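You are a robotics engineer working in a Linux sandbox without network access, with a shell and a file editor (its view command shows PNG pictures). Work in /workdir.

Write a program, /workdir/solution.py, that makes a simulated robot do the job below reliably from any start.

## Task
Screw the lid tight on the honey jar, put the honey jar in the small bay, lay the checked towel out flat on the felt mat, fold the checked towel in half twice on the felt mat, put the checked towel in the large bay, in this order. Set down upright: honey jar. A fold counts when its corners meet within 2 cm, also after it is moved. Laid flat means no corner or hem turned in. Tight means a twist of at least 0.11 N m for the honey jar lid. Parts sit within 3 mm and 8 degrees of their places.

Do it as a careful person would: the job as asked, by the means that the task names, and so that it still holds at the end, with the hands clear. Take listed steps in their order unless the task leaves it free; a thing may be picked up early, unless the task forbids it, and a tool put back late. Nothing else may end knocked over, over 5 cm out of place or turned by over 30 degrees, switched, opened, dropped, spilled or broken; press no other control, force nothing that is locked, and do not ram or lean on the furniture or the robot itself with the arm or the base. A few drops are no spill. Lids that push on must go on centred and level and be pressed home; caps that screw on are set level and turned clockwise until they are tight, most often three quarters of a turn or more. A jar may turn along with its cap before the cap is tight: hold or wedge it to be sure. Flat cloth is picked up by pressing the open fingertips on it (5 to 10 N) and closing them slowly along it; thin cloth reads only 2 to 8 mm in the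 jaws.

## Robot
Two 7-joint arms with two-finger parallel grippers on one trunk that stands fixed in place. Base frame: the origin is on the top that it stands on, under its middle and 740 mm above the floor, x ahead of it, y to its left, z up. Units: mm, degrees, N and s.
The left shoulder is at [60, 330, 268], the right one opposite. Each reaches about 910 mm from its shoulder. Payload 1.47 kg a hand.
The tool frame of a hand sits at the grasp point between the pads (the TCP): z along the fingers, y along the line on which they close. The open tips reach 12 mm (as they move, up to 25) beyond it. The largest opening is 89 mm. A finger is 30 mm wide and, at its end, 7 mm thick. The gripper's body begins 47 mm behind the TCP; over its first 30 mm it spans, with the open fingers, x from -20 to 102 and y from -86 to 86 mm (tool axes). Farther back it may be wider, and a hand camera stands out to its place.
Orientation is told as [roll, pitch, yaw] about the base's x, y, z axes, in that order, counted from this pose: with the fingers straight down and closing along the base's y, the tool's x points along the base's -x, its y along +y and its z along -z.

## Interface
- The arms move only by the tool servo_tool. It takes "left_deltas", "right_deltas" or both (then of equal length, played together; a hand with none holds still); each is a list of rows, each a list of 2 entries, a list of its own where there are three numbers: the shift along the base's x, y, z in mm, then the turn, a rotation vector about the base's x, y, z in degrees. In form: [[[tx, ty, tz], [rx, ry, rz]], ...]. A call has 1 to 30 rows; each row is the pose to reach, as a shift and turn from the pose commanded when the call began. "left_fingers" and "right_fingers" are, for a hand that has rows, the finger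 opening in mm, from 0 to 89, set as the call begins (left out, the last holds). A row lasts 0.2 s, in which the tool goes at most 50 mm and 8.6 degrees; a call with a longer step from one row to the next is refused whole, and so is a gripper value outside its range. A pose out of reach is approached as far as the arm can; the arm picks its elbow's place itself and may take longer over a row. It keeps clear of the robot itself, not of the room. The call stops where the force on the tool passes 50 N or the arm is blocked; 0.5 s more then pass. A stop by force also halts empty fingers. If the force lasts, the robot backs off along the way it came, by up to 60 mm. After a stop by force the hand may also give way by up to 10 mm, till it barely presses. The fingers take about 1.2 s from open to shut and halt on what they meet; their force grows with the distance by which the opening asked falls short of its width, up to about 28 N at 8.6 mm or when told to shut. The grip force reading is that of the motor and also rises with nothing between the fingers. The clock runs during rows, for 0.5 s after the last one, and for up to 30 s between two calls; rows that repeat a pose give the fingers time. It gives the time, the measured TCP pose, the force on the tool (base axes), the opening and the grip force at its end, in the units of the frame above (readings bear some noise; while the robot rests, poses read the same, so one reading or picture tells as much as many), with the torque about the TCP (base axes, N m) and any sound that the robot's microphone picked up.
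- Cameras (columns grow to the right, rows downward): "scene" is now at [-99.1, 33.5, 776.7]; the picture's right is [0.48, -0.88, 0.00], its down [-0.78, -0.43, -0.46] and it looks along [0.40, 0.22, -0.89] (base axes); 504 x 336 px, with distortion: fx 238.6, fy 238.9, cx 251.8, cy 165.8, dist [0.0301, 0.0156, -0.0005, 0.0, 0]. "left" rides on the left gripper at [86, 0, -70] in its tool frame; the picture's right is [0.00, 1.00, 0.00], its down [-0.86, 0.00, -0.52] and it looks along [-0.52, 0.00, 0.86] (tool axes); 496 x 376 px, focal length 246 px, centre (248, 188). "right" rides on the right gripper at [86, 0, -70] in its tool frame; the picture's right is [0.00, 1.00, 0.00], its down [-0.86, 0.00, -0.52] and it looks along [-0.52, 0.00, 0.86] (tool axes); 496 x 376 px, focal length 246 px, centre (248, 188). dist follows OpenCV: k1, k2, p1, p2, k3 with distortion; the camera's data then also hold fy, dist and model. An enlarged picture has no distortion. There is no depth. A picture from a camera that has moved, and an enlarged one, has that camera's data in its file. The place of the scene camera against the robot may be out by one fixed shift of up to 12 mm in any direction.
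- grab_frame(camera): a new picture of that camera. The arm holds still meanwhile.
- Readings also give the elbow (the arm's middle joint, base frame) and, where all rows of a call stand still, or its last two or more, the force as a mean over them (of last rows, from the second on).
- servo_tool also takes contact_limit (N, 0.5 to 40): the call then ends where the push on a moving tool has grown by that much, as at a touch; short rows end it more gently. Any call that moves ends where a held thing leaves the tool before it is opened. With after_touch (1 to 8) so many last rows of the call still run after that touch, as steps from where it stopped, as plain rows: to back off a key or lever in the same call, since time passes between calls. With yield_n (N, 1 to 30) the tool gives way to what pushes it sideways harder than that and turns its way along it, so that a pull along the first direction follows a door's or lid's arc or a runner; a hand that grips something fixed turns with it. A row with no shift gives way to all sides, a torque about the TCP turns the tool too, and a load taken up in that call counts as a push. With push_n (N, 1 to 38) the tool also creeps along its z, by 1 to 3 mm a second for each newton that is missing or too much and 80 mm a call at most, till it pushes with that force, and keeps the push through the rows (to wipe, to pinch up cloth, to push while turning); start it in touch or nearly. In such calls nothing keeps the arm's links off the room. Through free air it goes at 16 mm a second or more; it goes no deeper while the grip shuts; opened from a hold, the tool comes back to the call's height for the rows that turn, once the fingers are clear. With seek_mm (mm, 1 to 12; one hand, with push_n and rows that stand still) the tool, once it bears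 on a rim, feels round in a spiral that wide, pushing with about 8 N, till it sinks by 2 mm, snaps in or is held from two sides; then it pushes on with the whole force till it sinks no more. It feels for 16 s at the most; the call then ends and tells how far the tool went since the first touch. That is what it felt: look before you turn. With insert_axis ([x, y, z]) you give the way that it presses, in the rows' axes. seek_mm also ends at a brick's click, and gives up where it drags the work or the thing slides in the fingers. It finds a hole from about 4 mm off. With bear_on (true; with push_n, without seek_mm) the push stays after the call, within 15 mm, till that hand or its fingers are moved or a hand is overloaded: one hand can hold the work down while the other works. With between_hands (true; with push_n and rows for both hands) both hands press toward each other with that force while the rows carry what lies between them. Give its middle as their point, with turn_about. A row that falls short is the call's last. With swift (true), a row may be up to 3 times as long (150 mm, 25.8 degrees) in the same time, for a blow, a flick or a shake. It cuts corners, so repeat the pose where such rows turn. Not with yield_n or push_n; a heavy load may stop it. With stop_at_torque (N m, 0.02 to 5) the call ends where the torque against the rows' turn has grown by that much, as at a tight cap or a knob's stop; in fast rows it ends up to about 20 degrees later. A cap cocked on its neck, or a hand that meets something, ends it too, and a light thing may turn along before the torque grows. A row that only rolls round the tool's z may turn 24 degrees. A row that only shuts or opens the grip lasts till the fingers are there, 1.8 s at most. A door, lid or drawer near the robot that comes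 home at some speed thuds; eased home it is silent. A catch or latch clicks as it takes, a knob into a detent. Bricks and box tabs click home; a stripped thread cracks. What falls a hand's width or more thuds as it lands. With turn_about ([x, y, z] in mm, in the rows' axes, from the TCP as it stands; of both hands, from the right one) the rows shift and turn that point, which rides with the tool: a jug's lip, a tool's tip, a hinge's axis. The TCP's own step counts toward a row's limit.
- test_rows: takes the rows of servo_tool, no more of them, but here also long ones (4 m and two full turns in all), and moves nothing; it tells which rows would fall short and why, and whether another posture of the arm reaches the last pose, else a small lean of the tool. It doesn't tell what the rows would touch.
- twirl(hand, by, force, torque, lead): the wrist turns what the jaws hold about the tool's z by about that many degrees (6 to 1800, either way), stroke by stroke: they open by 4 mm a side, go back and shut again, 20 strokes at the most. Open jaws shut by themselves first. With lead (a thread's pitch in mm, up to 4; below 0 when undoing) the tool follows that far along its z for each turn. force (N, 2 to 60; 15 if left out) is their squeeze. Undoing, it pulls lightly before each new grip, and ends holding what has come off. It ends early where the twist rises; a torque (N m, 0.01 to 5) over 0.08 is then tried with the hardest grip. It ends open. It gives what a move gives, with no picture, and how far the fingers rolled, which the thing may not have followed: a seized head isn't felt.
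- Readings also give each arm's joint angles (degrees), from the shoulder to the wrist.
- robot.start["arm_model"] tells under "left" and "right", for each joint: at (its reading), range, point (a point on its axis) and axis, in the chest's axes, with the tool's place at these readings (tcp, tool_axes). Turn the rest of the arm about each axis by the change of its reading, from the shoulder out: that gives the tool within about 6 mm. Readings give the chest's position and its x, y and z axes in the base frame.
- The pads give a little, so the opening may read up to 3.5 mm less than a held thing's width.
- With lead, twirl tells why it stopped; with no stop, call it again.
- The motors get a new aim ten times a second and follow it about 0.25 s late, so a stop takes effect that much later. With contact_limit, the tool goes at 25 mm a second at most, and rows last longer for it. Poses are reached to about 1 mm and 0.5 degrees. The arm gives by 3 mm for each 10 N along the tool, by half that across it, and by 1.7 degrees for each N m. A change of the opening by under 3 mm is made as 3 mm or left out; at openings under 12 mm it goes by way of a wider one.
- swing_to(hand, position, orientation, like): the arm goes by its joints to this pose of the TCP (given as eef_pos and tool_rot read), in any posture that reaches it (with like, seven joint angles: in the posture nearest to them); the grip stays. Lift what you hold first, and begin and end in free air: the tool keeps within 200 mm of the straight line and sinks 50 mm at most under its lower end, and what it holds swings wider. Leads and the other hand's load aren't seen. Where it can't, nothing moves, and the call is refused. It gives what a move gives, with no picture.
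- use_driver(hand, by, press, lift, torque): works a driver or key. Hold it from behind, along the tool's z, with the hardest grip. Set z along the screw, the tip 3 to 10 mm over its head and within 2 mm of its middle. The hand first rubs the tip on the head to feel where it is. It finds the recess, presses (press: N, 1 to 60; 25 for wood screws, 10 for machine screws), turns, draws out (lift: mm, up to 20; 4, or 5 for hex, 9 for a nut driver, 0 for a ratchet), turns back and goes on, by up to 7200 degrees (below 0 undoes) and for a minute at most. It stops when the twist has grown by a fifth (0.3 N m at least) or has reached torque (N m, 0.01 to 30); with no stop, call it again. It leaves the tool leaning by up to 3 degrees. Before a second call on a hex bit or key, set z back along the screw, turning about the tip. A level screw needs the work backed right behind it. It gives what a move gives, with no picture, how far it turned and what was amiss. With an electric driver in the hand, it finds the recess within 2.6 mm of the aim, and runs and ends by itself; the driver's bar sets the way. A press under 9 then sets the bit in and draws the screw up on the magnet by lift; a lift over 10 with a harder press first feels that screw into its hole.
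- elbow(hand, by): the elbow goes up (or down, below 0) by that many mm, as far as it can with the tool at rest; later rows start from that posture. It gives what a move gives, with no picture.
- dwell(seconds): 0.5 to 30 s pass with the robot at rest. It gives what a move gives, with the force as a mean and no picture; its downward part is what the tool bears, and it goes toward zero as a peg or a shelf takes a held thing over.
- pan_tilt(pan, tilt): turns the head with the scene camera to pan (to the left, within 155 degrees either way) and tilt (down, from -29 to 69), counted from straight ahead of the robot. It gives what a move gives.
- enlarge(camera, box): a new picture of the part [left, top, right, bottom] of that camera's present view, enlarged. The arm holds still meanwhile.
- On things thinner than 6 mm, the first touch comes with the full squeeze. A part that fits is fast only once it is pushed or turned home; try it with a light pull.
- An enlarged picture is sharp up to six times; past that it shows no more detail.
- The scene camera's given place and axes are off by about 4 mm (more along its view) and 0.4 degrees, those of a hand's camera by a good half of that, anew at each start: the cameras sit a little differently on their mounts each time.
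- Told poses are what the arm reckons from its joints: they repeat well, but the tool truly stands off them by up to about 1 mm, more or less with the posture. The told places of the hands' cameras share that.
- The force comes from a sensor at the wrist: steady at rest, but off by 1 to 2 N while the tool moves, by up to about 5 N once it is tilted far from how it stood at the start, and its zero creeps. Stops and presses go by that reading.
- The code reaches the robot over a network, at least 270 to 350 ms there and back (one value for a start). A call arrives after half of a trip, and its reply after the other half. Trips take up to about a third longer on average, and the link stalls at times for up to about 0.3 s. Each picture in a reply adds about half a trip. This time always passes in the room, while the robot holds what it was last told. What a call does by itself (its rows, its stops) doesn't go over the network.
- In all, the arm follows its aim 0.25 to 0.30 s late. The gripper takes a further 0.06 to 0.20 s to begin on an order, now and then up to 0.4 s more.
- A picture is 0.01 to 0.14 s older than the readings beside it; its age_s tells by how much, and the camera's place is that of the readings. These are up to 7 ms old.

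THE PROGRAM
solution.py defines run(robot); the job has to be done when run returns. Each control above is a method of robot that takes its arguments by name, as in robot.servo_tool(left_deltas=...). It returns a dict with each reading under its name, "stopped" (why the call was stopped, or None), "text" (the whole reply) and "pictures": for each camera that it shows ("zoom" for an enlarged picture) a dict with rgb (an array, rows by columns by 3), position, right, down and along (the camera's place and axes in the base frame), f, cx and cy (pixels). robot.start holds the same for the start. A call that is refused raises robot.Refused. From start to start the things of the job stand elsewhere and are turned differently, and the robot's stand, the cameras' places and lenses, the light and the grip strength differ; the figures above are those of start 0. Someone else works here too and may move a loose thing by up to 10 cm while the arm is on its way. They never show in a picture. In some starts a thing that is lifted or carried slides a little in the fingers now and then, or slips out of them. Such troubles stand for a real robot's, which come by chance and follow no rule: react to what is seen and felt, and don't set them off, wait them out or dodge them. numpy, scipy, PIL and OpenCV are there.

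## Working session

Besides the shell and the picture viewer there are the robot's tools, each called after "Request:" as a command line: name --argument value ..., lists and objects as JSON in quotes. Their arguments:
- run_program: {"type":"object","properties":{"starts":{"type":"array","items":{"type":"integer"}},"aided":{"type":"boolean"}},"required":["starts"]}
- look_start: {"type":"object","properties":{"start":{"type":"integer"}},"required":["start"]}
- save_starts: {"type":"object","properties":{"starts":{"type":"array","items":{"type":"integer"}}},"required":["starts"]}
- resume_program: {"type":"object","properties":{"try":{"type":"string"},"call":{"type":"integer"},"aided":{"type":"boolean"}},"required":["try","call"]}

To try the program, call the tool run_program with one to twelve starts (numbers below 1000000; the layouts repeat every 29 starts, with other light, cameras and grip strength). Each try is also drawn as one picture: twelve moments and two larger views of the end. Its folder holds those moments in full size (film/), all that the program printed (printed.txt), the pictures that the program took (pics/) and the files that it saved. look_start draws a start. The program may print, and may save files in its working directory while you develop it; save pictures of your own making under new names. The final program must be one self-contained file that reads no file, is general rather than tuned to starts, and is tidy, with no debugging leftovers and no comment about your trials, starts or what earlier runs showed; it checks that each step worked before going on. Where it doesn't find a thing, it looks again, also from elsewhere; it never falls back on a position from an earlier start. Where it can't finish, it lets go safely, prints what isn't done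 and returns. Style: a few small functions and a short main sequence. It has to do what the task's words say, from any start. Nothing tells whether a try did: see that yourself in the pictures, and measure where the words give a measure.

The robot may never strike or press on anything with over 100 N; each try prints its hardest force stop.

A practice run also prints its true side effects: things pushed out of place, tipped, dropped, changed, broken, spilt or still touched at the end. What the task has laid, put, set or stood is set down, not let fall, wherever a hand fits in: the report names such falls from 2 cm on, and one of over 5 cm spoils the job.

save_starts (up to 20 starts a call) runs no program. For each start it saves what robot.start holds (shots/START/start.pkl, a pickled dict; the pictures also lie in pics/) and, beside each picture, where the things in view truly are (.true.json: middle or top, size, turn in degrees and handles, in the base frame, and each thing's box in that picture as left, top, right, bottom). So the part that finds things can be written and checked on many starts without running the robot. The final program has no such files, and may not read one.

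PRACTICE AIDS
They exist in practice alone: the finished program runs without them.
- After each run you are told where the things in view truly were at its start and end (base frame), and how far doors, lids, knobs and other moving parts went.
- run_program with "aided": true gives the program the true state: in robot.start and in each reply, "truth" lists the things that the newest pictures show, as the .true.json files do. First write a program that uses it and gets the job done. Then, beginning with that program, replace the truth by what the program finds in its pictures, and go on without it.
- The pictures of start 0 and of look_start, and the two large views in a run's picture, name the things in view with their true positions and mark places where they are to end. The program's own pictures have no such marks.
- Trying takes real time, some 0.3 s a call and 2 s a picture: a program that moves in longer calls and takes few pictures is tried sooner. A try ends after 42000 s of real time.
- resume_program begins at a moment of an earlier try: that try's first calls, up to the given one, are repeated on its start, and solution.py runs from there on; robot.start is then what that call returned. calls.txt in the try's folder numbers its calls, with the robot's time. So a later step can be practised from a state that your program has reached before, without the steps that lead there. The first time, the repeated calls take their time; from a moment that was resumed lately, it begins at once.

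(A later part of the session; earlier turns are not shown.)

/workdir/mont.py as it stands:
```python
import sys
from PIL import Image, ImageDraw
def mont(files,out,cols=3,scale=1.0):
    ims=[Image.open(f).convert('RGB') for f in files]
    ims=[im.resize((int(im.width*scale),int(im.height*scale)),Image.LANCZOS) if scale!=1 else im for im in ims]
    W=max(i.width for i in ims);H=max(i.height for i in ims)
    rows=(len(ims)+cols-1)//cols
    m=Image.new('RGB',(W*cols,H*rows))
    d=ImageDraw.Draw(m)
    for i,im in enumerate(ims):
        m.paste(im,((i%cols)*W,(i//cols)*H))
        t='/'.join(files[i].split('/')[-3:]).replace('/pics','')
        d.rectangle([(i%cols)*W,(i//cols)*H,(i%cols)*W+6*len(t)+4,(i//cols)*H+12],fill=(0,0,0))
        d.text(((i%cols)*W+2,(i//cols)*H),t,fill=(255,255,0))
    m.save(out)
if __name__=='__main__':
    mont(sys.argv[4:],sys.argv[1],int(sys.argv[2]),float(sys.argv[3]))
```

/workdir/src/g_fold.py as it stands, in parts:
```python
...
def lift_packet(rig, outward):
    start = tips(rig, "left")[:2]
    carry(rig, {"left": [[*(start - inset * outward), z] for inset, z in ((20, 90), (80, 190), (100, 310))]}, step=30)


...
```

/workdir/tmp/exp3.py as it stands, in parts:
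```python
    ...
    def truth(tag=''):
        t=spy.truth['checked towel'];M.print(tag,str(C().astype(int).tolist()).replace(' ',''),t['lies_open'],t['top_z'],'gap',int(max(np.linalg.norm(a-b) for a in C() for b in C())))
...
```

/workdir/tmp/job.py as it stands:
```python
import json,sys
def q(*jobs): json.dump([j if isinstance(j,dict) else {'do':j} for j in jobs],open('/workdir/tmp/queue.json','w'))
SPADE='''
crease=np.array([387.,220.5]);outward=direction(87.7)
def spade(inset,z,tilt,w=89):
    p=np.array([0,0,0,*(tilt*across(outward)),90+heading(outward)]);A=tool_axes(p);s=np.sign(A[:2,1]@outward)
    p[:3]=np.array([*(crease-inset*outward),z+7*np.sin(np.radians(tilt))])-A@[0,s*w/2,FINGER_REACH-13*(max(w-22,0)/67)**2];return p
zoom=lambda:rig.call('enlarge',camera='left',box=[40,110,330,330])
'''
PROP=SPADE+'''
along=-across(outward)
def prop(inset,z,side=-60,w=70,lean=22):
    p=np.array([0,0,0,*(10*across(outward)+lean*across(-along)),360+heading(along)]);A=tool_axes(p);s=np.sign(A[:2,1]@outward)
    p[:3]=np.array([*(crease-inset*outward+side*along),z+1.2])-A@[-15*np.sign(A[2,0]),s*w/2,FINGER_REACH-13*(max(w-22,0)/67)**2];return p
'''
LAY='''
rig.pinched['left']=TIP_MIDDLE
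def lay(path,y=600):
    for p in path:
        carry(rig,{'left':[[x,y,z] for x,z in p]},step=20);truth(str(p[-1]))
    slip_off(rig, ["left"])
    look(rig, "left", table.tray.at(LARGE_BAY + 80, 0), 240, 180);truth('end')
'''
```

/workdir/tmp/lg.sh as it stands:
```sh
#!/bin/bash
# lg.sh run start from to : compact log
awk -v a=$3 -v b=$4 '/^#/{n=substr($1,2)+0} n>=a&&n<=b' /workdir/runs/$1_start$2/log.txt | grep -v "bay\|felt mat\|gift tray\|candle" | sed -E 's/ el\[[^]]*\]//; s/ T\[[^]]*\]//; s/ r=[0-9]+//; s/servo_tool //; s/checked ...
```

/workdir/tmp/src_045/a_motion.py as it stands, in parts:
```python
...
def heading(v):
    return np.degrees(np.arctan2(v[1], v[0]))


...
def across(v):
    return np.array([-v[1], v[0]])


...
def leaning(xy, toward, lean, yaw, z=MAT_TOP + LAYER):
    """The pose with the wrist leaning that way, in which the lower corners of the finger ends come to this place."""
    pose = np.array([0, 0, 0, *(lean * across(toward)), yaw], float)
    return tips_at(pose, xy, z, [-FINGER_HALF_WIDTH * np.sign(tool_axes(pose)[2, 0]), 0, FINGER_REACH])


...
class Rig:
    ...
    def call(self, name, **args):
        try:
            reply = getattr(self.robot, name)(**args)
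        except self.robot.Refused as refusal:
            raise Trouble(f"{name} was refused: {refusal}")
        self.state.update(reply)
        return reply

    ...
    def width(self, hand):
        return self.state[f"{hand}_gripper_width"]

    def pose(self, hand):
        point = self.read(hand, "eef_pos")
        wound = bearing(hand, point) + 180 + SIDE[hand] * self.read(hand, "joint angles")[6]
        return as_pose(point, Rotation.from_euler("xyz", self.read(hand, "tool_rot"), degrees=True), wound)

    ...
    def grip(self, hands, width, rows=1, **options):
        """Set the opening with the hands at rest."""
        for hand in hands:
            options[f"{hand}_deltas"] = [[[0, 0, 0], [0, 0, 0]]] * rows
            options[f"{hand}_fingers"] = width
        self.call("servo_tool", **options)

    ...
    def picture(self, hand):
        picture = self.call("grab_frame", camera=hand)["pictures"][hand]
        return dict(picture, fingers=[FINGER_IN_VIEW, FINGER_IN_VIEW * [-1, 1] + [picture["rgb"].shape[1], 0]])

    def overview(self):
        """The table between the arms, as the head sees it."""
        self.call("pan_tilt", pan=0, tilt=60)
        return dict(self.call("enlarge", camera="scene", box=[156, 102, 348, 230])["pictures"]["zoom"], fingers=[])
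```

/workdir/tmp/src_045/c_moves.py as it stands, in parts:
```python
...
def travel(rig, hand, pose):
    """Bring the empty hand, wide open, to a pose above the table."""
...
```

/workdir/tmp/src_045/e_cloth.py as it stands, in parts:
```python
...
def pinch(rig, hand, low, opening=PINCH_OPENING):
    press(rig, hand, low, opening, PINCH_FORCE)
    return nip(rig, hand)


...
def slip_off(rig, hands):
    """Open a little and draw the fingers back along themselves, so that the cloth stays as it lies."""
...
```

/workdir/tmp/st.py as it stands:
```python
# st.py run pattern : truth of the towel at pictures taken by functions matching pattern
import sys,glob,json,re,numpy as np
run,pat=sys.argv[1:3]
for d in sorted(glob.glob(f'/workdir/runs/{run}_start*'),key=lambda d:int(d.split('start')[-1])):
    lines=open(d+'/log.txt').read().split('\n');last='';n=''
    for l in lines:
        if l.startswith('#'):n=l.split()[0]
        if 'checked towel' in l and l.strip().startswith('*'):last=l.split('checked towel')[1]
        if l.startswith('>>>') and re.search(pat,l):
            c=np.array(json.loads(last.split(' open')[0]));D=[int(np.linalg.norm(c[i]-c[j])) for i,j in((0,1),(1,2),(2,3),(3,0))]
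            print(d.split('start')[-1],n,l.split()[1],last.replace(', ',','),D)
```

```bash
cd /workdir; tmp/lg.sh 043 3 1 40 | cut -c1-330 | tail -22; ls runs/043_start3/my | grep png; grep -B3 "would meet" runs/056_start3/log.txt | cut -c1-200 | head -20
```

```text
#19 t=404.2 travel<park right=89  r [ 339.7 -579.7 250.1] [ 0 0 138] F[ 0.2 -0.1 -0.2] w=88.7/0.0 j7=0 
#20 t=405.6 withdraw<travel   l [510.6 315.8 138.5] [ 46 -12 166] F[-2.8 -0.4 -2.1] w=22.3/0.0 j7=-44 
#21 t=408.1 swing_to travel<look   l [454.8 120.4 410. ] [ 0 0 180] F[0.2 1.4 0.7] w=22.3/0.1 j7=28 
#22 t=410.1 travel<look left=89  l [455.3 119.9 409.6] [ 0 0 180] F[0.2 1.1 0.7] w=88.7/0.0 j7=28 
#23 t=410.1 grab_frame look<search camera=left >>> second [373.1 107.2] [179.1 242.3] 0.9278593433908208 >>> folded [[445,0,4],[454,-8,7],[453,-14,5],[447,-12,4]] 0.26 29.0 gap 16 
#24 t=413.3 swing_to travel<look   l [380.7 207.9 169.5] [ 0 0 180] F[0.2 0.9 0.8] w=88.7/0.0 j7=20 
#25 t=413.3 grab_frame look<see_side camera=left >>> side [array([304.8,224. ]),array([469.2,217.5])] 
#26 t=416.0 clamp_packet<stow_towel left=70  l [391.1 310.2 146.9] [ 48 0 178] F[-2.7 -0.2 -2.4] w=70.1/0.2 j7=-49 
#27 t=419.9 swing_to travel<clamp_packet   r [280.3 167.3 155. ] [ 0 -25 -47] F[ 0.6 -0.4 -0.3] w=88.7/0.1 j7=-60 
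#28 t=421.1 press<pinch right=56  r [321.2 207.7 109.2] [ 0 -25 -47] F[-0.1 -0.4 0.1] w=56.1/0.1 j7=-63 
#29 t=422.6 press<pinch   r [320.7 205.7 34.3] [ 0 -25 -47] F[ 0.2 -0.4 0.3] w=56.1/0.0 j7=-62 
#30 t=424.1 press<pinch push_n=7 right=56  r [322.2 204.2 28.9] [ 0 -25 -47] F[-1.2 -0.8 4.9] w=56.7/1.7 j7=-62  * [[445,0,4],[454,-8,7],[452,-14,5],[447,-12,4]] open=0.26 top=29 
#31 t=427.8 nip<pinch push_n=7 right=0  r [322. 204.4 31.7] [ 0 -25 -47] F[-2.9 -2.7 7.8] w=4.0/22.6 j7=-62  * [[444,2,4],[445,0,9],[443,-6,7],[443,-6,5]] open=0.23 top=33 
#32 t=429.0 rise<nip   r [322.2 202.9 41.1] [ 0 -25 -47] F[ 0.2 -0.6 -0.1] w=4.0/22.2 j7=-62  * [[444,2,4],[445,0,9],[444,-6,7],[443,-6,5]] open=0.23 top=37 
#33 t=430.9 clamp_packet<stow_towel   r [331.6 188.7 118.9] [ 9 -32 -20] F[-0.2 -0.6 -0.4] w=4.0/21.8 j7=-73  * [[446,15,4],[445,16,9],[444,9,7],[445,8,5]] open=0.2 top=111 
#34 t=432.3 clamp_packet<stow_towel   l [389.6 285. 56.1] [ 48 0 178] F[-2.4 -0.1 -2.5] w=70.1/0.0 j7=-66 
#35 t=432.3 grab_frame clamp_packet<stow_towel camera=left 
#36 t=434.9 clamp_packet<stow_towel   l [386.2 195.4 57. ] [ 48 0 178] F[-2.3 3.2 -1.9] w=70.1/0.1 j7=-61  * [[446,15,4],[445,16,9],[443,9,7],[445,8,5]] open=0.18 top=110 
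#37 t=434.9 grab_frame clamp_packet<stow_towel camera=left  * [[446,15,4],[444,16,9],[443,9,7],[445,8,5]] open=0.18 top=110 
#38 t=438.1 clamp_packet<stow_towel left=0  l [386.3 195. 56.7] [ 48 0 178] F[-2.7 0. -2.4] w=2.8/22.5 j7=-61  * [[446,15,4],[444,16,9],[442,9,7],[445,8,5]] open=0.17 top=111 
#39 t=438.1 grab_frame clamp_packet<stow_towel camera=left 
#40 t=440.6 slip_off<clamp_packet right=22  r [331.4 189.1 118.3] [ 9 -32 -20] F[ 0.1 -0.3 -0.1] w=21.7/0.1 j7=-73  * [[446,15,4],[444,15,9],[442,9,7],[445,8,5]] open=0.18 top=108 
012_left.png
023_left.png
025_left.png
035_left.png
037_left.png
039_left.png
045_zoom.png
>>> 2.8
#17 t=445.0 r=192 servo_tool <module><run 
      r [346.9 199.2  72.6] [-10  -6  -1] F[ 0.1 -0.3 -0.1] T[0.06, 0.01, -0.03] w=80.0/0.1 el[ 139 -113  456] j7=-111
      ! right hand out of reach, approached as far as the arm can: row 2 (row 2: the arm would meet the other arm; short by 28.0 mm and 0.0 degrees)
      * checked towel [[445, -1, 4], [452, -12, 7], [451, -17, 5], [445, -15, 4]] open=0.23 top=37
#18 t=446.1 r=207 servo_tool withdraw<travel 
      r [346.8 199.2  72.5] [-10  -6  -1] F[ 0.1 -0.3  0. ] T[0.07, 0.01, -0.03] w=80.0/0.1 el[ 139 -113  456] j7=-111
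      ! right hand out of reach, approached as far as the arm can: row 1 (row 1: the arm would meet the other arm; short by 34.0 mm and 0.0 degrees)
```

```bash
cd /workdir; python3 mont.py tmp/m.png 2 1.4 runs/043_start3/my/025_left.png runs/043_start3/my/035_left.png runs/043_start3/my/037_left.png runs/043_start3/my/039_left.png; tmp/lg.sh 043 3 41 50 | cut -c1-300
```

```text
#41 t=442.2 slip_off<clamp_packet   r [289.9 190.4 181. ] [ 9 -32 -20] F[ 0.4 -0.3 -0.6] w=22.0/0.1 j7=-71  * [[446,15,4],[444,17,10],[442,9,7],[445,9,5]] open=0.18 top=73 
#42 t=443.9 clamp_packet<stow_towel   r [270.6 40.2 221.1] [ 9 -32 -20] F[ 0.1 -0.3 0. ] w=22.0/0.0 j7=-57 
#43 t=448.0 stow_towel<<module>   l [380.1 46.9 285.4] [ 0 0 178] F[ 0.3 1.1 -0.1] w=2.8/21.6 j7=38  * [[412,-2,65],[375,-13,56],[366,-5,43],[363,3,45]] open=0.09 top=275 
#44 t=449.4 pan_tilt overview<stow_towel pan=0 tilt=60  * [[399,44,54],[366,12,50],[362,11,40],[358,17,42]] open=0.08 top=275 
#45 t=449.4 enlarge overview<stow_towel camera=scene box=[156,102,348,230]  * [[411,23,58],[373,-1,53],[369,-1,43],[365,5,44]] open=0.08 top=275 
#46 t=454.0 swing_to travel<park   r [ 339.6 -580.3 250. ] [ 0 0 138] F[ 0.3 -0.6 0. ] w=22.0/0.1 j7=0  * [[405,34,56],[370,6,52],[366,5,41],[362,11,43]] open=0.08 top=275 
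#47 t=456.1 travel<park right=89  r [ 339.9 -580. 249.8] [ 0 0 138] F[ 0.2 -0.5 -0.3] w=88.7/0.0 j7=0  * [[405,34,56],[370,6,51],[366,5,41],[362,11,43]] open=0.09 top=275 
#48 t=461.1 carry<stow_towel   l [256.1 501.4 280.8] [ -2 -2 -114] F[-0.1 1.4 0.2] w=2.8/21.8 j7=47  ! the left forearm leant on something,up to 42 N  ! stopped in row 21 (left hand): the arm was blocked (forearm on something outside)  * [[259,520,50],[290,481,47],[282,461,39],[276,462,40]] open=0.0
```

View /workdir/tmp/m.png

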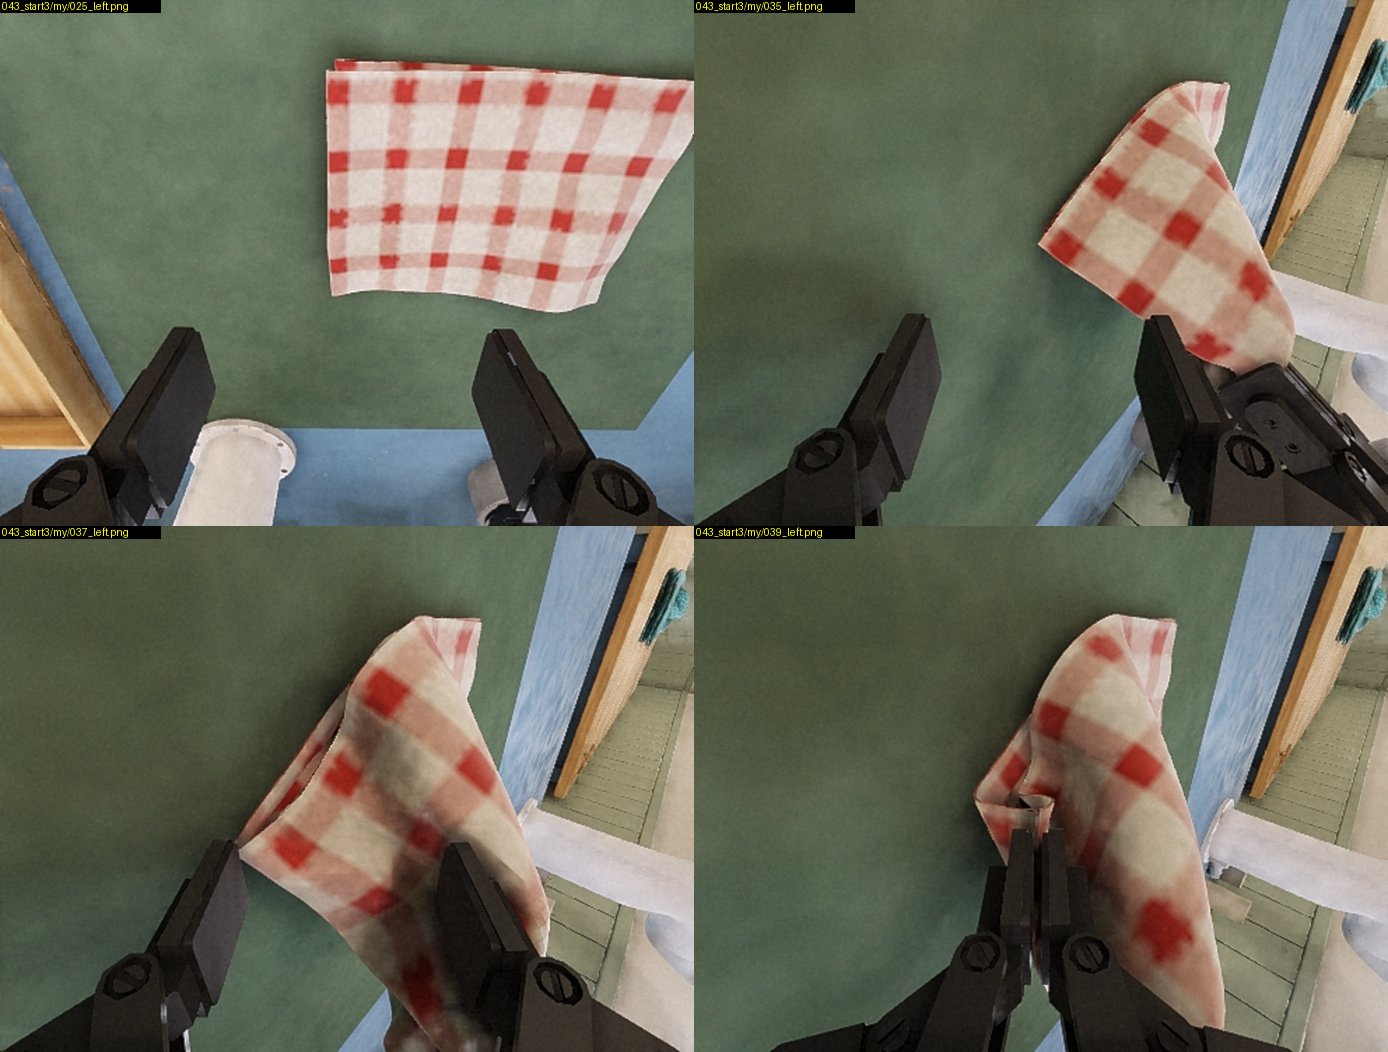

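```bash
cd /workdir; cat >> tmp/job.py <<'EOF'
LIFT=SPADE+'''
along=-across(outward);corner=np.array([305.,224.])
def corner_up(h,inward=10,w=50,ins=15):
    low=leaning(corner+9*along-ins*outward,-along,22,360+heading(along))
    travel(rig,'right',low+[-60,-120,120,0,0,0])
    rig.go('right',low+[-25,0,75,0,0,0],fingers=w)
    print('pinch',pinch(rig,'right',low,w),rig.width('right'))
    home=rig.pose('right')
    rig.go('right',home+[0,-inward,h-14,0,0,0],step=20)
    return home
'''
EOF
cd tmp; python3 - <<'EOF'
from job import *
q(LIFT+LAY+'''
del rig.pinched['left']
tilt=52
rig.go('left',spade(-70,90,tilt),fingers=89)
home=corner_up(60)
rig.go('left',spade(-30,MAT_TOP+12,tilt));rig.picture('left');truth('up')
rig.go('left',spade(-15,MAT_TOP+2,tilt),spade(45,MAT_TOP+2,tilt),step=12);rig.picture('left');truth('in')
rig.go('right',home+[0,0,5,0,0,0],step=15);rig.picture('left');truth('down')
slip_off(rig,['right']);rig.go('right',rig.pose('right')+[-30,-150,50,0,0,0]);rig.picture('left');truth('free')
rig.grip(['left'],0);rig.picture('left');truth('closed');print(rig.width('left'))
rig.pinched['left']=TIP_MIDDLE
lift_packet(rig,outward);rig.call('dwell',seconds=2);rig.overview();truth('hang')
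''')
EOF
```

```text
(no output)
```

Request:
resume_program --try "043_start3" --call 202 --aided true

```text
start 3: the program ran to its end; ended at 456 s after 25 calls; force stops 0; side effects: gift towel is still touched; picture: runs/057_start3/film.png
truly, at the start (base frame, mm): honey jar middle [442.0, -174.0, 31.0], turned -157.0 degrees; honey jar lid middle [188.0, -174.0, 6.0], turned -61.0 degrees; small bay top [477.0, 585.0, 6.0], turned 90.0 degrees; checked towel middle [339.0, 221.0, 26.0], its own corners [[237.0, 115.0, 5.0], [281.0, 251.0, 4.0], [437.0, 284.0, 4.0], [399.0, 149.0, 22.0]], 25% lying open; felt mat top [315.0, 160.0, 3.0], turned 90.0 degrees; large bay top [280.0, 585.0, 6.0], turned 90.0 degrees; gift tray middle [325.0, 585.0, 20.0], turned -90.0 degrees
truly, at the end (base frame, mm): honey jar middle [479.0, 583.0, 37.0], turned -129.0 degrees; honey jar lid middle [479.0, 583.0, 64.0], turned 54.0 degrees; small bay top [477.0, 585.0, 6.0], turned 90.0 degrees; checked towel middle [374.0, 39.0, 254.0], its own corners [[448.0, 38.0, 148.0], [438.0, 28.0, 154.0], [446.0, 31.0, 141.0], [445.0, 39.0, 143.0]], 6% lying open; felt mat top [315.0, 160.0, 3.0], turned 90.0 degrees; large bay top [280.0, 585.0, 6.0], turned 90.0 degrees
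00:36:13

pinch True 4.0
up [[442,8,4],[443,14,9],[442,0,7],[442,-1,4]] 0.23 82.0 gap 15
in [[442,8,4],[443,14,9],[442,0,7],[442,-1,4]] 0.23 81.0 gap 15
down [[442,8,4],[442,14,9],[441,0,7],[442,-1,4]] 0.23 52.0 gap 15
free [[442,8,4],[443,14,9],[441,0,7],[442,-1,4]] 0.24 51.0 gap 15
closed [[442,8,4],[443,12,10],[441,-2,7],[442,-2,4]] 0.21 77.0 gap 15
3.1
hang [[448,38,148],[438,28,154],[446,31,141],[445,39,143]] 0.06 372.0 gap 17
00:42:39
```

```bash
cd /workdir; python3 mont.py tmp/m.png 3 1.1 runs/057_start3/my/*.png; tmp/lg.sh 057 3 1 50 | cut -c1-200 | grep -v grab_frame
```

```text
#1 t=416.5 <module><run left=89  l [388.9 272.6 137.7] [ 52 0 178] F[-2.9 -0.5 -2.8] w=88.7/0.0 j7=-52  * honey jar [479,583,37] yaw=-129 tilt=0  * honey jar lid [479,583,64] yaw=54 tilt=0  * [[445,0,
#2 t=420.0 swing_to travel<corner_up   r [257.8 88.7 152.9] [ 0 -22 -2] F[ 0.3 -0.3 0. ] w=88.7/0.1 j7=-83 
#3 t=421.5 corner_up<<module> right=50  r [293.7 208.3 107.4] [ 0 -22 -2] F[-0.1 -0.3 0.2] w=49.9/0.1 j7=-82 
#4 t=422.8 press<pinch right=50  r [317.9 208.5 107.8] [ 0 -22 -2] F[ 0.2 -0.3 -0.2] w=49.9/0.0 j7=-85 
#5 t=424.3 press<pinch   r [318.5 208.7 32.8] [ 0 -22 -2] F[ 0.1 -0.3 0.1] w=49.9/0.1 j7=-80  * [[445,0,4],[454,-8,7],[452,-14,5],[447,-12,4]] open=0.26 top=29 
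#6 t=425.8 press<pinch push_n=7 right=50  r [320. 209.5 30.8] [ 0 -22 -2] F[-1.9 -2.2 7.3] w=50.8/2.4 j7=-80  * [[445,0,4],[454,-8,7],[452,-13,5],[447,-12,4]] open=0.26 top=28 
#7 t=427.9 nip<pinch push_n=7 right=0  r [320.7 210.9 33.3] [ 0 -22 -2] F[-0.5 -0.6 7.3] w=6.5/21.9 j7=-80  * [[442,2,4],[442,5,9],[441,-6,7],[441,-7,5]] open=0.25 top=31 
#8 t=429.0 rise<nip   r [320.7 207.8 42.8] [ 0 -22 -2] F[ 0.5 -1.2 1.4] w=4.0/21.6 j7=-81  * [[442,2,4],[442,5,9],[441,-6,7],[441,-7,4]] open=0.24 top=38 >>> pinch True 4.0 
#9 t=430.6 corner_up<<module>   r [319.6 198.3 88.1] [ 0 -22 -2] F[ 0.1 -0.4 -0.6] w=3.7/21.5 j7=-84  * [[442,8,4],[443,14,9],[442,0,7],[442,-1,4]] open=0.23 top=82 
#10 t=431.9 <module><run   l [388. 232.5 62.7] [ 52 0 178] F[-3.1 -0.5 -3. ] w=88.7/0.0 j7=-65 
#12 t=434.7 <module><run   l [384.2 156.2 52.9] [ 52 0 178] F[-3. -0.2 -2.9] w=88.7/0.0 j7=-64  * [[442,8,4],[443,14,9],[442,0,7],[442,-1,4]] open=0.23 top=81 
#14 t=436.7 <module><run   r [321.2 208.2 48. ] [ 0 -22 -2] F[-0.1 -0.8 0.1] w=3.7/22.5 j7=-81  * [[442,8,4],[442,14,9],[441,0,7],[442,-1,5]] open=0.23 top=52 
#16 t=439.1 slip_off<<module> right=22  r [320.8 208. 47.7] [ 0 -22 -2] F[-0.1 -0.4 -0.1] w=21.7/0.1 j7=-81  * [[442,8,4],[443,14,9],[441,0,7],[442,-1,4]] open=0.24 top=51 
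#17 t=440.8 slip_off<<module>   r [293. 209.5 117.4] [ 0 -22 -2] F[-0.1 -0.6 -0.6] w=21.7/0.1 j7=-83 
#18 t=442.6 <module><run   r [262.6 59.1 167.6] [ 0 -22 -2] F[ 0.2 -0.2 0. ] w=21.7/0.2 j7=-87 
#20 t=445.4 <module><run left=0  l [384.2 156.7 52.8] [ 52 0 178] F[-2.9 -0.3 -2.7] w=3.1/22.1 j7=-64  * [[442,8,4],[443,12,10],[441,-2,7],[442,-2,4]] open=0.21 top=77 
#22 t=451.0 carry<lift_packet   l [379. 37.7 334.3] [ 0 0 178] F[0.1 0.9 0.1] w=3.1/21.7 j7=41  * [[448,36,148],[437,24,154],[445,25,141],[444,33,143]] open=0.06 top=371 
#23 t=453.9 dwell <module><run seconds=2  * [[448,38,148],[438,28,154],[446,31,141],[445,39,143]] open=0.06 top=372 
#24 t=455.3 pan_tilt overview<<module> pan=0 tilt=60 
#25 t=455.3 enlarge overview<<module> camera=scene box=[156,102,348,230] >>> hang [[448,38,148],[438,28,154],[446,31,141],[445,39,143]] 0.06 372.0 gap 17 
```

View /workdir/tmp/m.png

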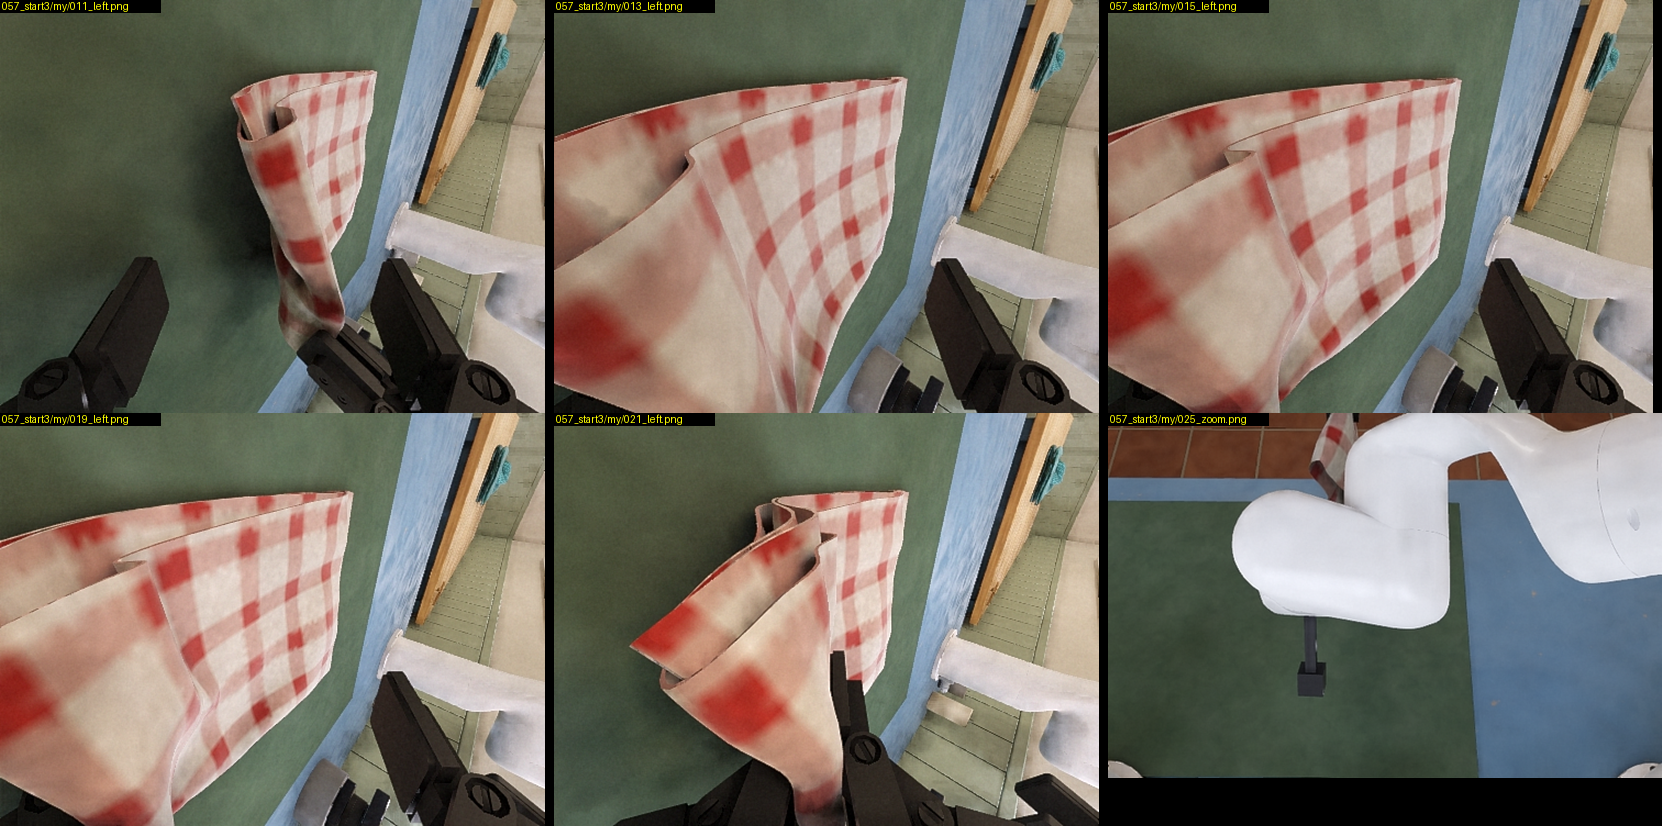

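```bash
cd /workdir; for s in 2 3 5 6 7 8 10 12 13 16 22 23; do echo "== $s: $(grep '^>>>' runs/019_start$s/log.txt | grep -v VARIANT | sed -E 's/>>> //; s/array//g; s/np.float64//g; s/\(([0-9]+\.[0-9])[0-9]+\)/\1/g; s/([0-9]\.[0-9]{2})[0-9]+/\1/g; s/ +/ /g' | awk '{ if($1=="flat") print $1,$2; else if($1=="span") printf "span %d\n",$2; else if ($1=="near") {print "near",$(NF-1),$NF} else if($1=="flaps"||$1=="side") print $1; else print substr($0,1,70)}' | tr '\n' '|')"; done
```

```text
== 2: fold_and_stow: swing_to was refused: it found no way there; nothing mo|span 470|span 438|near [1.2, 0.3]|flat 1.09|side|side|span 443|first [397.6 49. ] [184.5 472.5] 0.92|side|side|second [381.1 -38.7] [211.5 288. ] 0.80|fold_and_stow: the second fold is not even|span 396|span 469|flaps|TROUBLE late|
== 3: span 470|flaps|span 416|near [5.0, 0.4]|flat 1.12|side|side|span 438|first [431. 118.3] [171.8 469.9] 0.96|side|second [411.9 92.5] [290.5 217. ] 0.75|fold_and_stow: the second fold is not even|span 468|span 402|near [1.4, 1.8]|flat 1.12|side|side|span 436|first [431.3 118.1] [175.1 469.6] 0.93|side|TROUBLE late|
== 5: span 471|flaps|span 439|near [2.2, 1.9]|fold_and_stow: stopped in row 3 (left hand): the force on the tool pas|span 469|flaps|span 400|near [7.2, 5.1]|span 374|near [5.0, 2.0]|span 437|near [2.2, 2.6]|flat 1.12|side|side|span 430|first [427.8 122.7] [175.5 469.5] 0.94|side|side|TROUBLE late|
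== 6: span 450|span 469|flaps|span 434|fold_and_stow: no corner of the towel was found|fold_and_stow: the towel was not found|fold_and_stow: the towel was not found|TROUBLE the towel was not found ['fold_and_stow', 'spread', 'hold_diag|DONE|
== 7: span 470|flaps|span 438|near [2.3, 2.5]|flat 1.14|side|side|span 435|first [377.6 61.5] [174.6 469.3] 0.95|side|second [358. -41.5] [217.1 255.2] 0.83|fold_and_stow: the second fold is not even|span 467|flaps|span 398|TROUBLE late|
== 8: span 468|flaps|span 402|near [0.9, 3.8]|flat 1.09|side|side|span 436|first [379.3 62.9] [170.5 461.6] 0.94|side|side|second [355.6 17.8] [280.5 252. ] 0.73|fold_and_stow: the second fold is not even|span 469|flaps|span 428|near [0.7, 2.3]|flat 1.07|side|TROUBLE late|
== 10: span 421|span 469|span 435|near [4.1, 0.6]|flat 1.06|side|side|span 437|first [388.8 44.2] [202.5 486. ] 0.87|fold_and_stow: the first fold is not even|span 469|flaps|span 439|near [3.7, 2.0]|fold_and_stow: stopped in row 3 (left hand): the force on the tool pas|span 470|flaps|TROUBLE late|
== 12: span 395|span 469|flaps|span 414|fold_and_stow: no corner of the towel was found|fold_and_stow: the towel was not found|fold_and_stow: the towel was not found|TROUBLE the towel was not found ['fold_and_stow', 'spread', 'hold_diag|DONE|
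== 13: span 468|flaps|span 379|near [21.9, 0.6]|span 427|near [1.0, 1.9]|fold_and_stow: stopped in row 3 (left hand): the force on the tool pas|span 469|span 374|near [5.7, 5.0]|flat 1.03|side|side|span 403|first [385.9 51. ] [175.1 433.7] 0.94|side|side|second [362.1 -43.3] [228. 265.5] 0.76|fold_and_stow: the second fold is not even|TROUBLE late|
== 16: span 467|fold_and_stow: the towel's flaps were not seen|span 470|flaps|span 379|near [15.8, 2.0]|span 427|near [2.5, 2.2]|flat 1.03|side|side|span 436|first [348.3 42.1] [201. 486.] 0.86|fold_and_stow: the first fold is not even|span 448|span 468|flaps|TROUBLE late|
== 22: close_jar: the lid did not get tight|span 469|flaps|span 438|near [1.8, 0.6]|flat 1.12|side|side|span 436|first [430.2 222.1] [172.5 466.5] 0.95|side|second [400.6 126.2] [230. 257.5] 0.79|fold_and_stow: the second fold is not even|span 371|span 469|TROUBLE late|
== 23: stow_jar: stopped in row 4 (left hand): the held thing left the tool; |stow_jar: the jar was not found|TROUBLE the jar was not found ['stow_jar', 'locate', 'search']|fold_and_stow: stopped in row 3 (left hand): the force on the tool pas|span 405|span 469|flaps|fold_and_stow: stopped in row 3 (right hand): the force on the tool pa|span 470|flaps|TROUBLE late|
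```

```bash
cd /workdir; python3 tmp/st.py 019 '>>> (near|flat)' | cut -c1-150
```

```text
2 #167 near  [[542,280,-91],[528,-157,-80],[281,-153,7],[299,302,5]] open=0.77 top=10 [437, 261, 455, 262]
2 #182 flat  [[547,254,-3],[488,-193,1],[165,-154,5],[228,297,4]] open=1.0 top=10 [450, 325, 455, 321]
3 #122 near  [[574,343,-79],[580,-100,-71],[326,-101,4],[340,348,4]] open=0.79 top=7 [443, 264, 449, 248]
3 #137 flat  [[553,343,1],[542,-111,1],[216,-105,4],[227,342,4]] open=1.0 top=12 [454, 326, 447, 326]
3 #260 near  [[586,-84,-67],[598,355,-22],[287,335,4],[323,-119,8]] open=0.89 top=10 [441, 312, 455, 275]
3 #275 flat  [[541,-106,3],[545,348,8],[219,346,4],[215,-102,8]] open=0.99 top=11 [454, 326, 448, 326]
5 #140 near  [[583,345,-67],[585,-104,-65],[324,-107,7],[319,347,4]] open=0.83 top=7 [449, 270, 454, 273]
5 #203 near  [[320,-82,4],[373,218,6],[578,304,-98],[579,-92,-65]] open=0.68 top=22 [304, 245, 397, 268]
5 #231 near  [[587,-70,-83],[529,241,5],[314,333,9],[337,-78,4]] open=0.74 top=36 [328, 233, 411, 264]
5 #259 near  [[330,-113,4],[325,339,4],[582,342,-67],[585,-101,-79]] open=0.81 top=9 [452, 266, 443, 268]
5 #274 flat  [[216,-102,4],[214,342,4],[540,351,3],[542,-104,1]] open=0.99 top=11 [444, 326, 455, 326]
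7 #123 near  [[539,290,-68],[539,-156,-65],[272,-158,4],[273,298,4]] open=0.83 top=8 [446, 275, 456, 275]
7 #138 flat  [[503,283,2],[483,-172,11],[157,-160,4],[176,293,4]] open=1.0 top=11 [455, 326, 453, 327]
8 #138 near  [[541,288,-77],[534,-139,-72],[279,-156,4],[290,299,4]] open=0.79 top=15 [427, 266, 455, 263]
8 #153 flat  [[513,286,7],[496,-168,1],[171,-158,4],[190,293,4]] open=1.0 top=8 [454, 325, 451, 323]
8 #286 near  [[552,280,-60],[527,-150,-66],[273,-171,4],[292,285,7]] open=0.79 top=21 [430, 264, 456, 268]
8 #301 flat  [[538,263,2],[489,-182,1],[165,-158,4],[214,288,6]] open=0.99 top=12 [447, 324, 448, 324]
10 #150 near  [[535,296,-66],[549,-148,-85],[293,-163,6],[271,286,5]] open=0.79 top=11 [444, 272, 449, 273]
10 #165 flat  [[541,212,-58],[472,-224,1],[158,-143,5],[276,295,4]] open=0.97 top=13 [445, 324, 453, 284]
10 #245 near  [[332,-169,4],[269,280,4],[529,310,-64],[526,-122,-122]] open=0.75 top=7 [453, 270, 435, 236]
13 #126 near  [[523,299,-82],[537,-121,-79],[281,-129,8],[334,301,4]] open=0.71 top=33 [420, 270, 433, 207]
13 #154 near  [[282,301,9],[279,-153,4],[529,-148,-77],[543,293,-74]] open=0.8 top=9 [454, 262, 441, 273]
13 #215 near  [[242,-139,4],[275,246,17],[543,224,-62],[527,-157,-33]] open=0.81 top=19 [386, 280, 382, 287]
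13 #230 flat  [[166,-151,4],[200,239,15],[518,216,3],[492,-173,1]] open=0.92 top=15 [391, 319, 389, 326]
16 #180 near  [[232,-153,8],[258,282,4],[493,272,-53],[483,-115,-76]] open=0.75 top=29 [435, 242, 387, 267]
16 #208 near  [[480,-155,-80],[490,294,-78],[232,294,6],[230,-154,4]] open=0.8 top=13 [449, 271, 448, 263]
16 #223 flat  [[452,-213,1],[495,232,-61],[222,292,5],[133,-152,5]] open=0.96 top=11 [451, 287, 452, 324]
22 #209 near  [[574,445,-65],[585,1,-69],[325,-11,5],[321,447,7]] open=0.82 top=7 [444, 270, 458, 263]
22 #224 flat  [[543,450,1],[537,-7,6],[211,-4,6],[216,446,5]] open=0.99 top=8 [457, 326, 450, 327]
```

```bash
cd /workdir; for s in 6 12; do n=$(grep -n "lay_outward" runs/019_start$s/log.txt | head -1 | sed -E 's/.*#([0-9]+).*/\1/'); tmp/lg.sh 019 $s $((n-16)) $((n+7)) | sed -E 's/F\[[^]]*\]//g; s/j7=[-0-9]+//g; s/t=[0-9.]+ //' | cut -c1-260; done
```

```text
#124 carry<carry_edge   l [303.7 234.8 104.5] [ 0 0 148]  w=3.7/5.1   r [ 302.7 -234.7 105.1] [ 0 0 -148]  w=3.7/6.5   * [[300,253,72],[453,-131,3],[292,-215,40],[476,114,4]] open=0.35 top=109 
#125 pan_tilt overview<hold_long_edge pan=0 tilt=60  * [[299,253,72],[453,-131,3],[292,-215,40],[476,114,4]] open=0.35 top=109 
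#126 enlarge overview<hold_long_edge camera=scene box=[156,102,348,230] >>> flaps [481.4 111. ] [ 452.4 -136. ] [np.float64(0.0),np.float64(0.0)] 
#127 carry<drop_end   l [303.4 235.3 49.4] [ 0 0 148]  w=3.7/5.8   * [[299,254,16],[453,-131,3],[293,-218,38],[473,112,4]] open=0.36 top=98 
#128 release<drop_end left=44  l [303.4 235.3 49.5] [ 0 0 148]  w=43.7/0.1   * [[319,253,4],[456,-137,1],[296,-226,35],[470,106,4]] open=0.38 top=98 
#129 rise<release   l [304.1 235. 95.5] [ 0 0 148]  w=43.7/0.1  
#130 withdraw<travel   l [303.7 234.4 139.3] [ 0 0 148]  w=43.7/0.0  
#131 swing_to travel<look   l [507.7 97.8 220.4] [ 0 0 153]  w=43.7/0.1  
#132 travel<look left=89  l [507.6 97.8 220.2] [ 0 0 153]  w=88.8/0.1  
#133 grab_frame look<see_tip camera=left 
#134 press<pinch left=44  l [439.8 111.8 104.1] [ 0 0 -120]  w=44.0/0.0  
#135 press<pinch   l [440.2 112.3 28.7] [ 0 0 -121]  w=44.0/0.2   * [[319,253,4],[456,-137,1],[296,-226,35],[471,106,4]] open=0.38 top=98 
#136 press<pinch push_n=7 left=44  l [440.6 112.1 28.2] [ 0 0 -121]  w=44.8/2.6  
#137 pinch<pinch_tip push_n=7 left=0  l [440.7 111.9 29.6] [ 0 0 -121]  w=3.3/3.1   * [[327,245,4],[457,-138,1],[297,-226,35],[457,114,4]] open=0.36 top=98 
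#138 rise<pinch   l [439.5 112.7 40. ] [ 0 0 -121]  w=2.2/27.8   * [[327,245,4],[457,-138,1],[297,-226,35],[455,115,4]] open=0.36 top=98 
#139 carry<carry_edge   l [324.9 304.3 334.4] [-11 0 -99]  w=2.2/27.6   r [320.2 -61.6 333.4] [ 0 0 -127]  w=3.7/6.4   * [[260,346,60],[331,90,156],[310,-58,263],[319,316,293]] open=0.17 top=327 
#140 hang_between<lay_outward contact_limit=2.5  l [324.9 338.1 333.7] [-11 -1 -99]  w=2.2/27.2   r [319.9 -96.2 333.2] [ 0 0 -127]  w=3.7/6.7   * [[271,274,79],[326,76,171],[311,-91,263],[321,349,292]] open=0.14 top=330 >>> span 434.81054834638223 
#141 carry<carry_edge   l [229.3 338.2 322.4] [-36 -6 -97]  w=2.2/27.7   r [215.5 -94.2 324.5] [ 0 0 -127]  w=3.7/6.6   * [[174,286,72],[215,76,160],[208,-91,254],[208,347,286]] open=0.14 top=318 
#142 carry<carry_edge   l [598.3 336.2 64.2] [ 0 0 -99]  w=2.2/28.0   r [598.2 -93.7 65.7] [ 0 0 -127]  w=3.7/6.4   * [[385,309,16],[490,78,6],[588,-92,-4],[601,346,22]] open=0.37 top=58 
#143 release<lay_outward left=44 right=44  l [598.2 336.5 64.2] [ 0 0 -99]  w=43.7/0.1   r [597.1 -93.9 65.8] [ 0 0 -127]  w=43.7/0.1   * [[667,127,-739],[584,304,-737],[499,176,-734],[559,173,-690]] open=0.18 top=-671 
#144 rise<release   l [598.5 336.2 109.6] [ 0 0 -99]  w=43.7/0.2   r [597.1 -94. 110. ] [ 0 0 -127]  w=43.7/0.0  
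#145 withdraw<travel   l [598.6 336.6 139.6] [ 0 0 -99]  w=43.7/0.1  
#146 swing_to travel<look   l [368.2 348.6 219.8] [ 0 0 -177]  w=43.7/0.0  
#147 travel<look left=89  l [368.6 348.4 219.9] [ 0 0 -177]  w=88.8/0.0  

#111 carry<carry_edge   l [251.4 233.7 104.6] [ -9 -4 -139]  w=2.0/28.0   r [ 251.5 -232.1 107.6] [ 1 -10 -156]  w=2.8/5.8   * [[242,-248,72],[381,120,4],[270,272,72],[458,-113,4]] open=0.43 top=100 
#112 pan_tilt overview<hold_long_edge pan=0 tilt=60  * [[242,-248,72],[381,120,4],[271,271,73],[458,-113,4]] open=0.43 top=99 
#113 enlarge overview<hold_long_edge camera=scene box=[156,102,348,230] >>> flaps [386. 117.] [ 462. -119.] [np.float64(2.8),np.float64(2.6)] 
#114 carry<drop_end   l [250.3 234.2 49.8] [ -6 -3 -139]  w=2.0/27.6   * [[242,-249,72],[381,119,4],[246,276,16],[459,-113,4]] open=0.45 top=99 
#115 release<drop_end left=44  l [250.3 234.2 49.8] [ -6 -3 -139]  w=44.0/0.0   * [[242,-249,72],[380,119,4],[251,276,14],[459,-113,4]] open=0.45 top=99 
#116 rise<release   l [249.3 234.1 95. ] [ -6 -3 -139]  w=44.0/0.0  
#117 withdraw<travel   l [254.3 231.7 140.1] [ -6 -3 -139]  w=44.0/0.1  
#118 swing_to travel<look   l [411.6 100.5 220.5] [ 0 0 147]  w=44.0/0.1  
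#119 travel<look left=89  l [411.4 100.5 220.4] [ 0 0 147]  w=88.8/0.1  
#120 grab_frame look<see_tip camera=left 
#121 press<pinch left=44  l [344.5 128.2 103.5] [ 0 0 60]  w=43.6/0.2  
#122 press<pinch   l [343.7 127.9 29.2] [ 0 0 60]  w=43.6/0.3   * [[242,-249,72],[382,120,4],[251,276,14],[459,-113,4]] open=0.45 top=99 
#123 press<pinch push_n=7 left=44  l [343.8 127.6 28.5] [ 0 0 60]  w=44.0/1.7   * [[242,-249,72],[382,120,4],[252,276,14],[459,-113,4]] open=0.45 top=99 
#124 pinch<pinch_tip push_n=7 left=0  l [343.9 127.3 30.3] [ 0 0 60]  w=3.6/8.6   * [[242,-249,72],[364,128,4],[280,270,14],[459,-113,4]] open=0.42 top=99 
#125 rise<pinch   l [343.2 128.2 41. ] [ 0 0 60]  w=3.6/8.4   * [[242,-249,72],[360,131,4],[280,271,14],[458,-112,4]] open=0.42 top=99 
#126 carry<carry_edge   l [323.8 255.1 333.8] [ 8 0 75]  w=3.2/8.6   r [ 319.7 -112.5 334.8] [ 0 0 -141]  w=2.8/6.1   * [[321,-127,299],[322,267,292],[361,285,160],[285,83,125]] open=0.18 top=326 
#127 hang_between<lay_outward contact_limit=2.5  l [323.3 277.5 334. ] [ 8 0 75]  w=3.2/8.8   r [ 319.4 -136.3 334.3] [ 0 0 -141]  w=2.8/5.9   * [[323,-150,304],[324,287,292],[341,341,161],[317,78,142]] open=0.14 top=327 >>> span 414.64598567257485 
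#128 carry<carry_edge   l [227.4 272.8 321.5] [32 -2 74]  w=3.2/8.5   r [ 215.5 -133.5 324.1] [ 0 0 -141]  w=2.8/6.1   * [[218,-147,293],[217,288,282],[264,329,162],[228,77,127]] open=0.14 top=315 
#129 carry<carry_edge   l [543.3 276.5 63.6] [ 0 0 75]  w=3.2/8.4   r [ 543.2 -133.9 64.7] [ 0 0 -141]  w=2.8/6.0   * [[546,-148,34],[550,285,21],[414,360,4],[390,86,12]] open=0.38 top=56 
#130 release<lay_outward left=44 right=44  l [543. 276.6 64. ] [ 0 0 75]  w=43.2/0.2   r [ 542.8 -134.2 64.6] [ 0 0 -141]  w=44.0/0.0   * [[492,61,-739],[480,108,-723],[642,91,-737],[455,93,-737]] open=0.16 top=-650 
#131 rise<release   l [542.6 277.3 109.1] [ 0 0 75]  w=43.2/0.1   r [ 542.7 -134.3 109.7] [ 0 0 -141]  w=44.0/0.1  
#132 withdraw<travel   l [543.4 277. 141. ] [ 0 0 75]  w=43.2/0.1  
#133 swing_to travel<look   l [346.7 286.9 219.8] [ 0 -4 172]  w=43.2/0.0  
#134 travel<look left=89  l [346.8 286.8 219.6] [ 0 -4 172]  w=88.8/0.0  
```

```bash
cd /workdir; grep -h -B1 "^>>> flaps" runs/019_start*/log.txt | grep flaps | sed -E 's/np.float64//g' | head -40; F=$(for d in runs/019_start*; do grep -l '"overview", "hold_long_edge"' $d/my/*zoom.json; done | sed 's/json$/png/'); echo $F | wc -w; python3 mont.py tmp/m.png 5 0.6 $F; python3 -c "
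import cv2;print(cv2.imread('$(echo $F | cut -d' ' -f1)').shape)"
```

```text
>>> flaps [453.5 162. ] [ 373.5 -103. ] [(2.0), (1.0)]
>>> flaps [452.5  64. ] [ 414.5 -100. ] [(1.7), (3.7)]
>>> flaps [386. 117.] [ 462. -119.] [(2.8), (2.6)]
>>> flaps [412.4 121. ] [432.4 -63. ] [(1.7), (3.3)]
>>> flaps [418.3 135. ] [339.3 -86. ] [(1.3), (2.0)]
>>> flaps [273.3 166. ] [329.3 -28. ] [(3.1), (1.9)]
>>> flaps [478.3  99. ] [ 484.3 -102. ] [(1.8), (3.3)]
>>> flaps [520.5 126. ] [472.5 -97. ] [(5.7), (1.2)]
>>> flaps [361.1   4. ] [ 333.1 -106. ] [(2.0), (2.9)]
>>> flaps [325.1 179. ] [ 454.1 -104. ] [(0.0), (0.0)]
>>> flaps [515.4 137. ] [ 477.4 -120. ] [(1.8), (2.0)]
>>> flaps [517.6 131. ] [480.6 -95. ] [(3.8), (1.2)]
>>> flaps [518.6  88. ] [511.6 -98. ] [(2.5), (4.1)]
>>> flaps [481.4 111. ] [ 452.4 -136. ] [(0.0), (0.0)]
>>> flaps [458.9 139. ] [422.9 -92. ] [(3.8), (1.1)]
>>> flaps [487.9 117. ] [ 406.9 -119. ] [(1.7), (2.3)]
>>> flaps [449.4 120. ] [ 401.4 -114. ] [(1.4), (2.4)]
>>> flaps [449.4  80. ] [ 488.4 -103. ] [(2.0), (3.1)]
24
(332, 504, 3)
```

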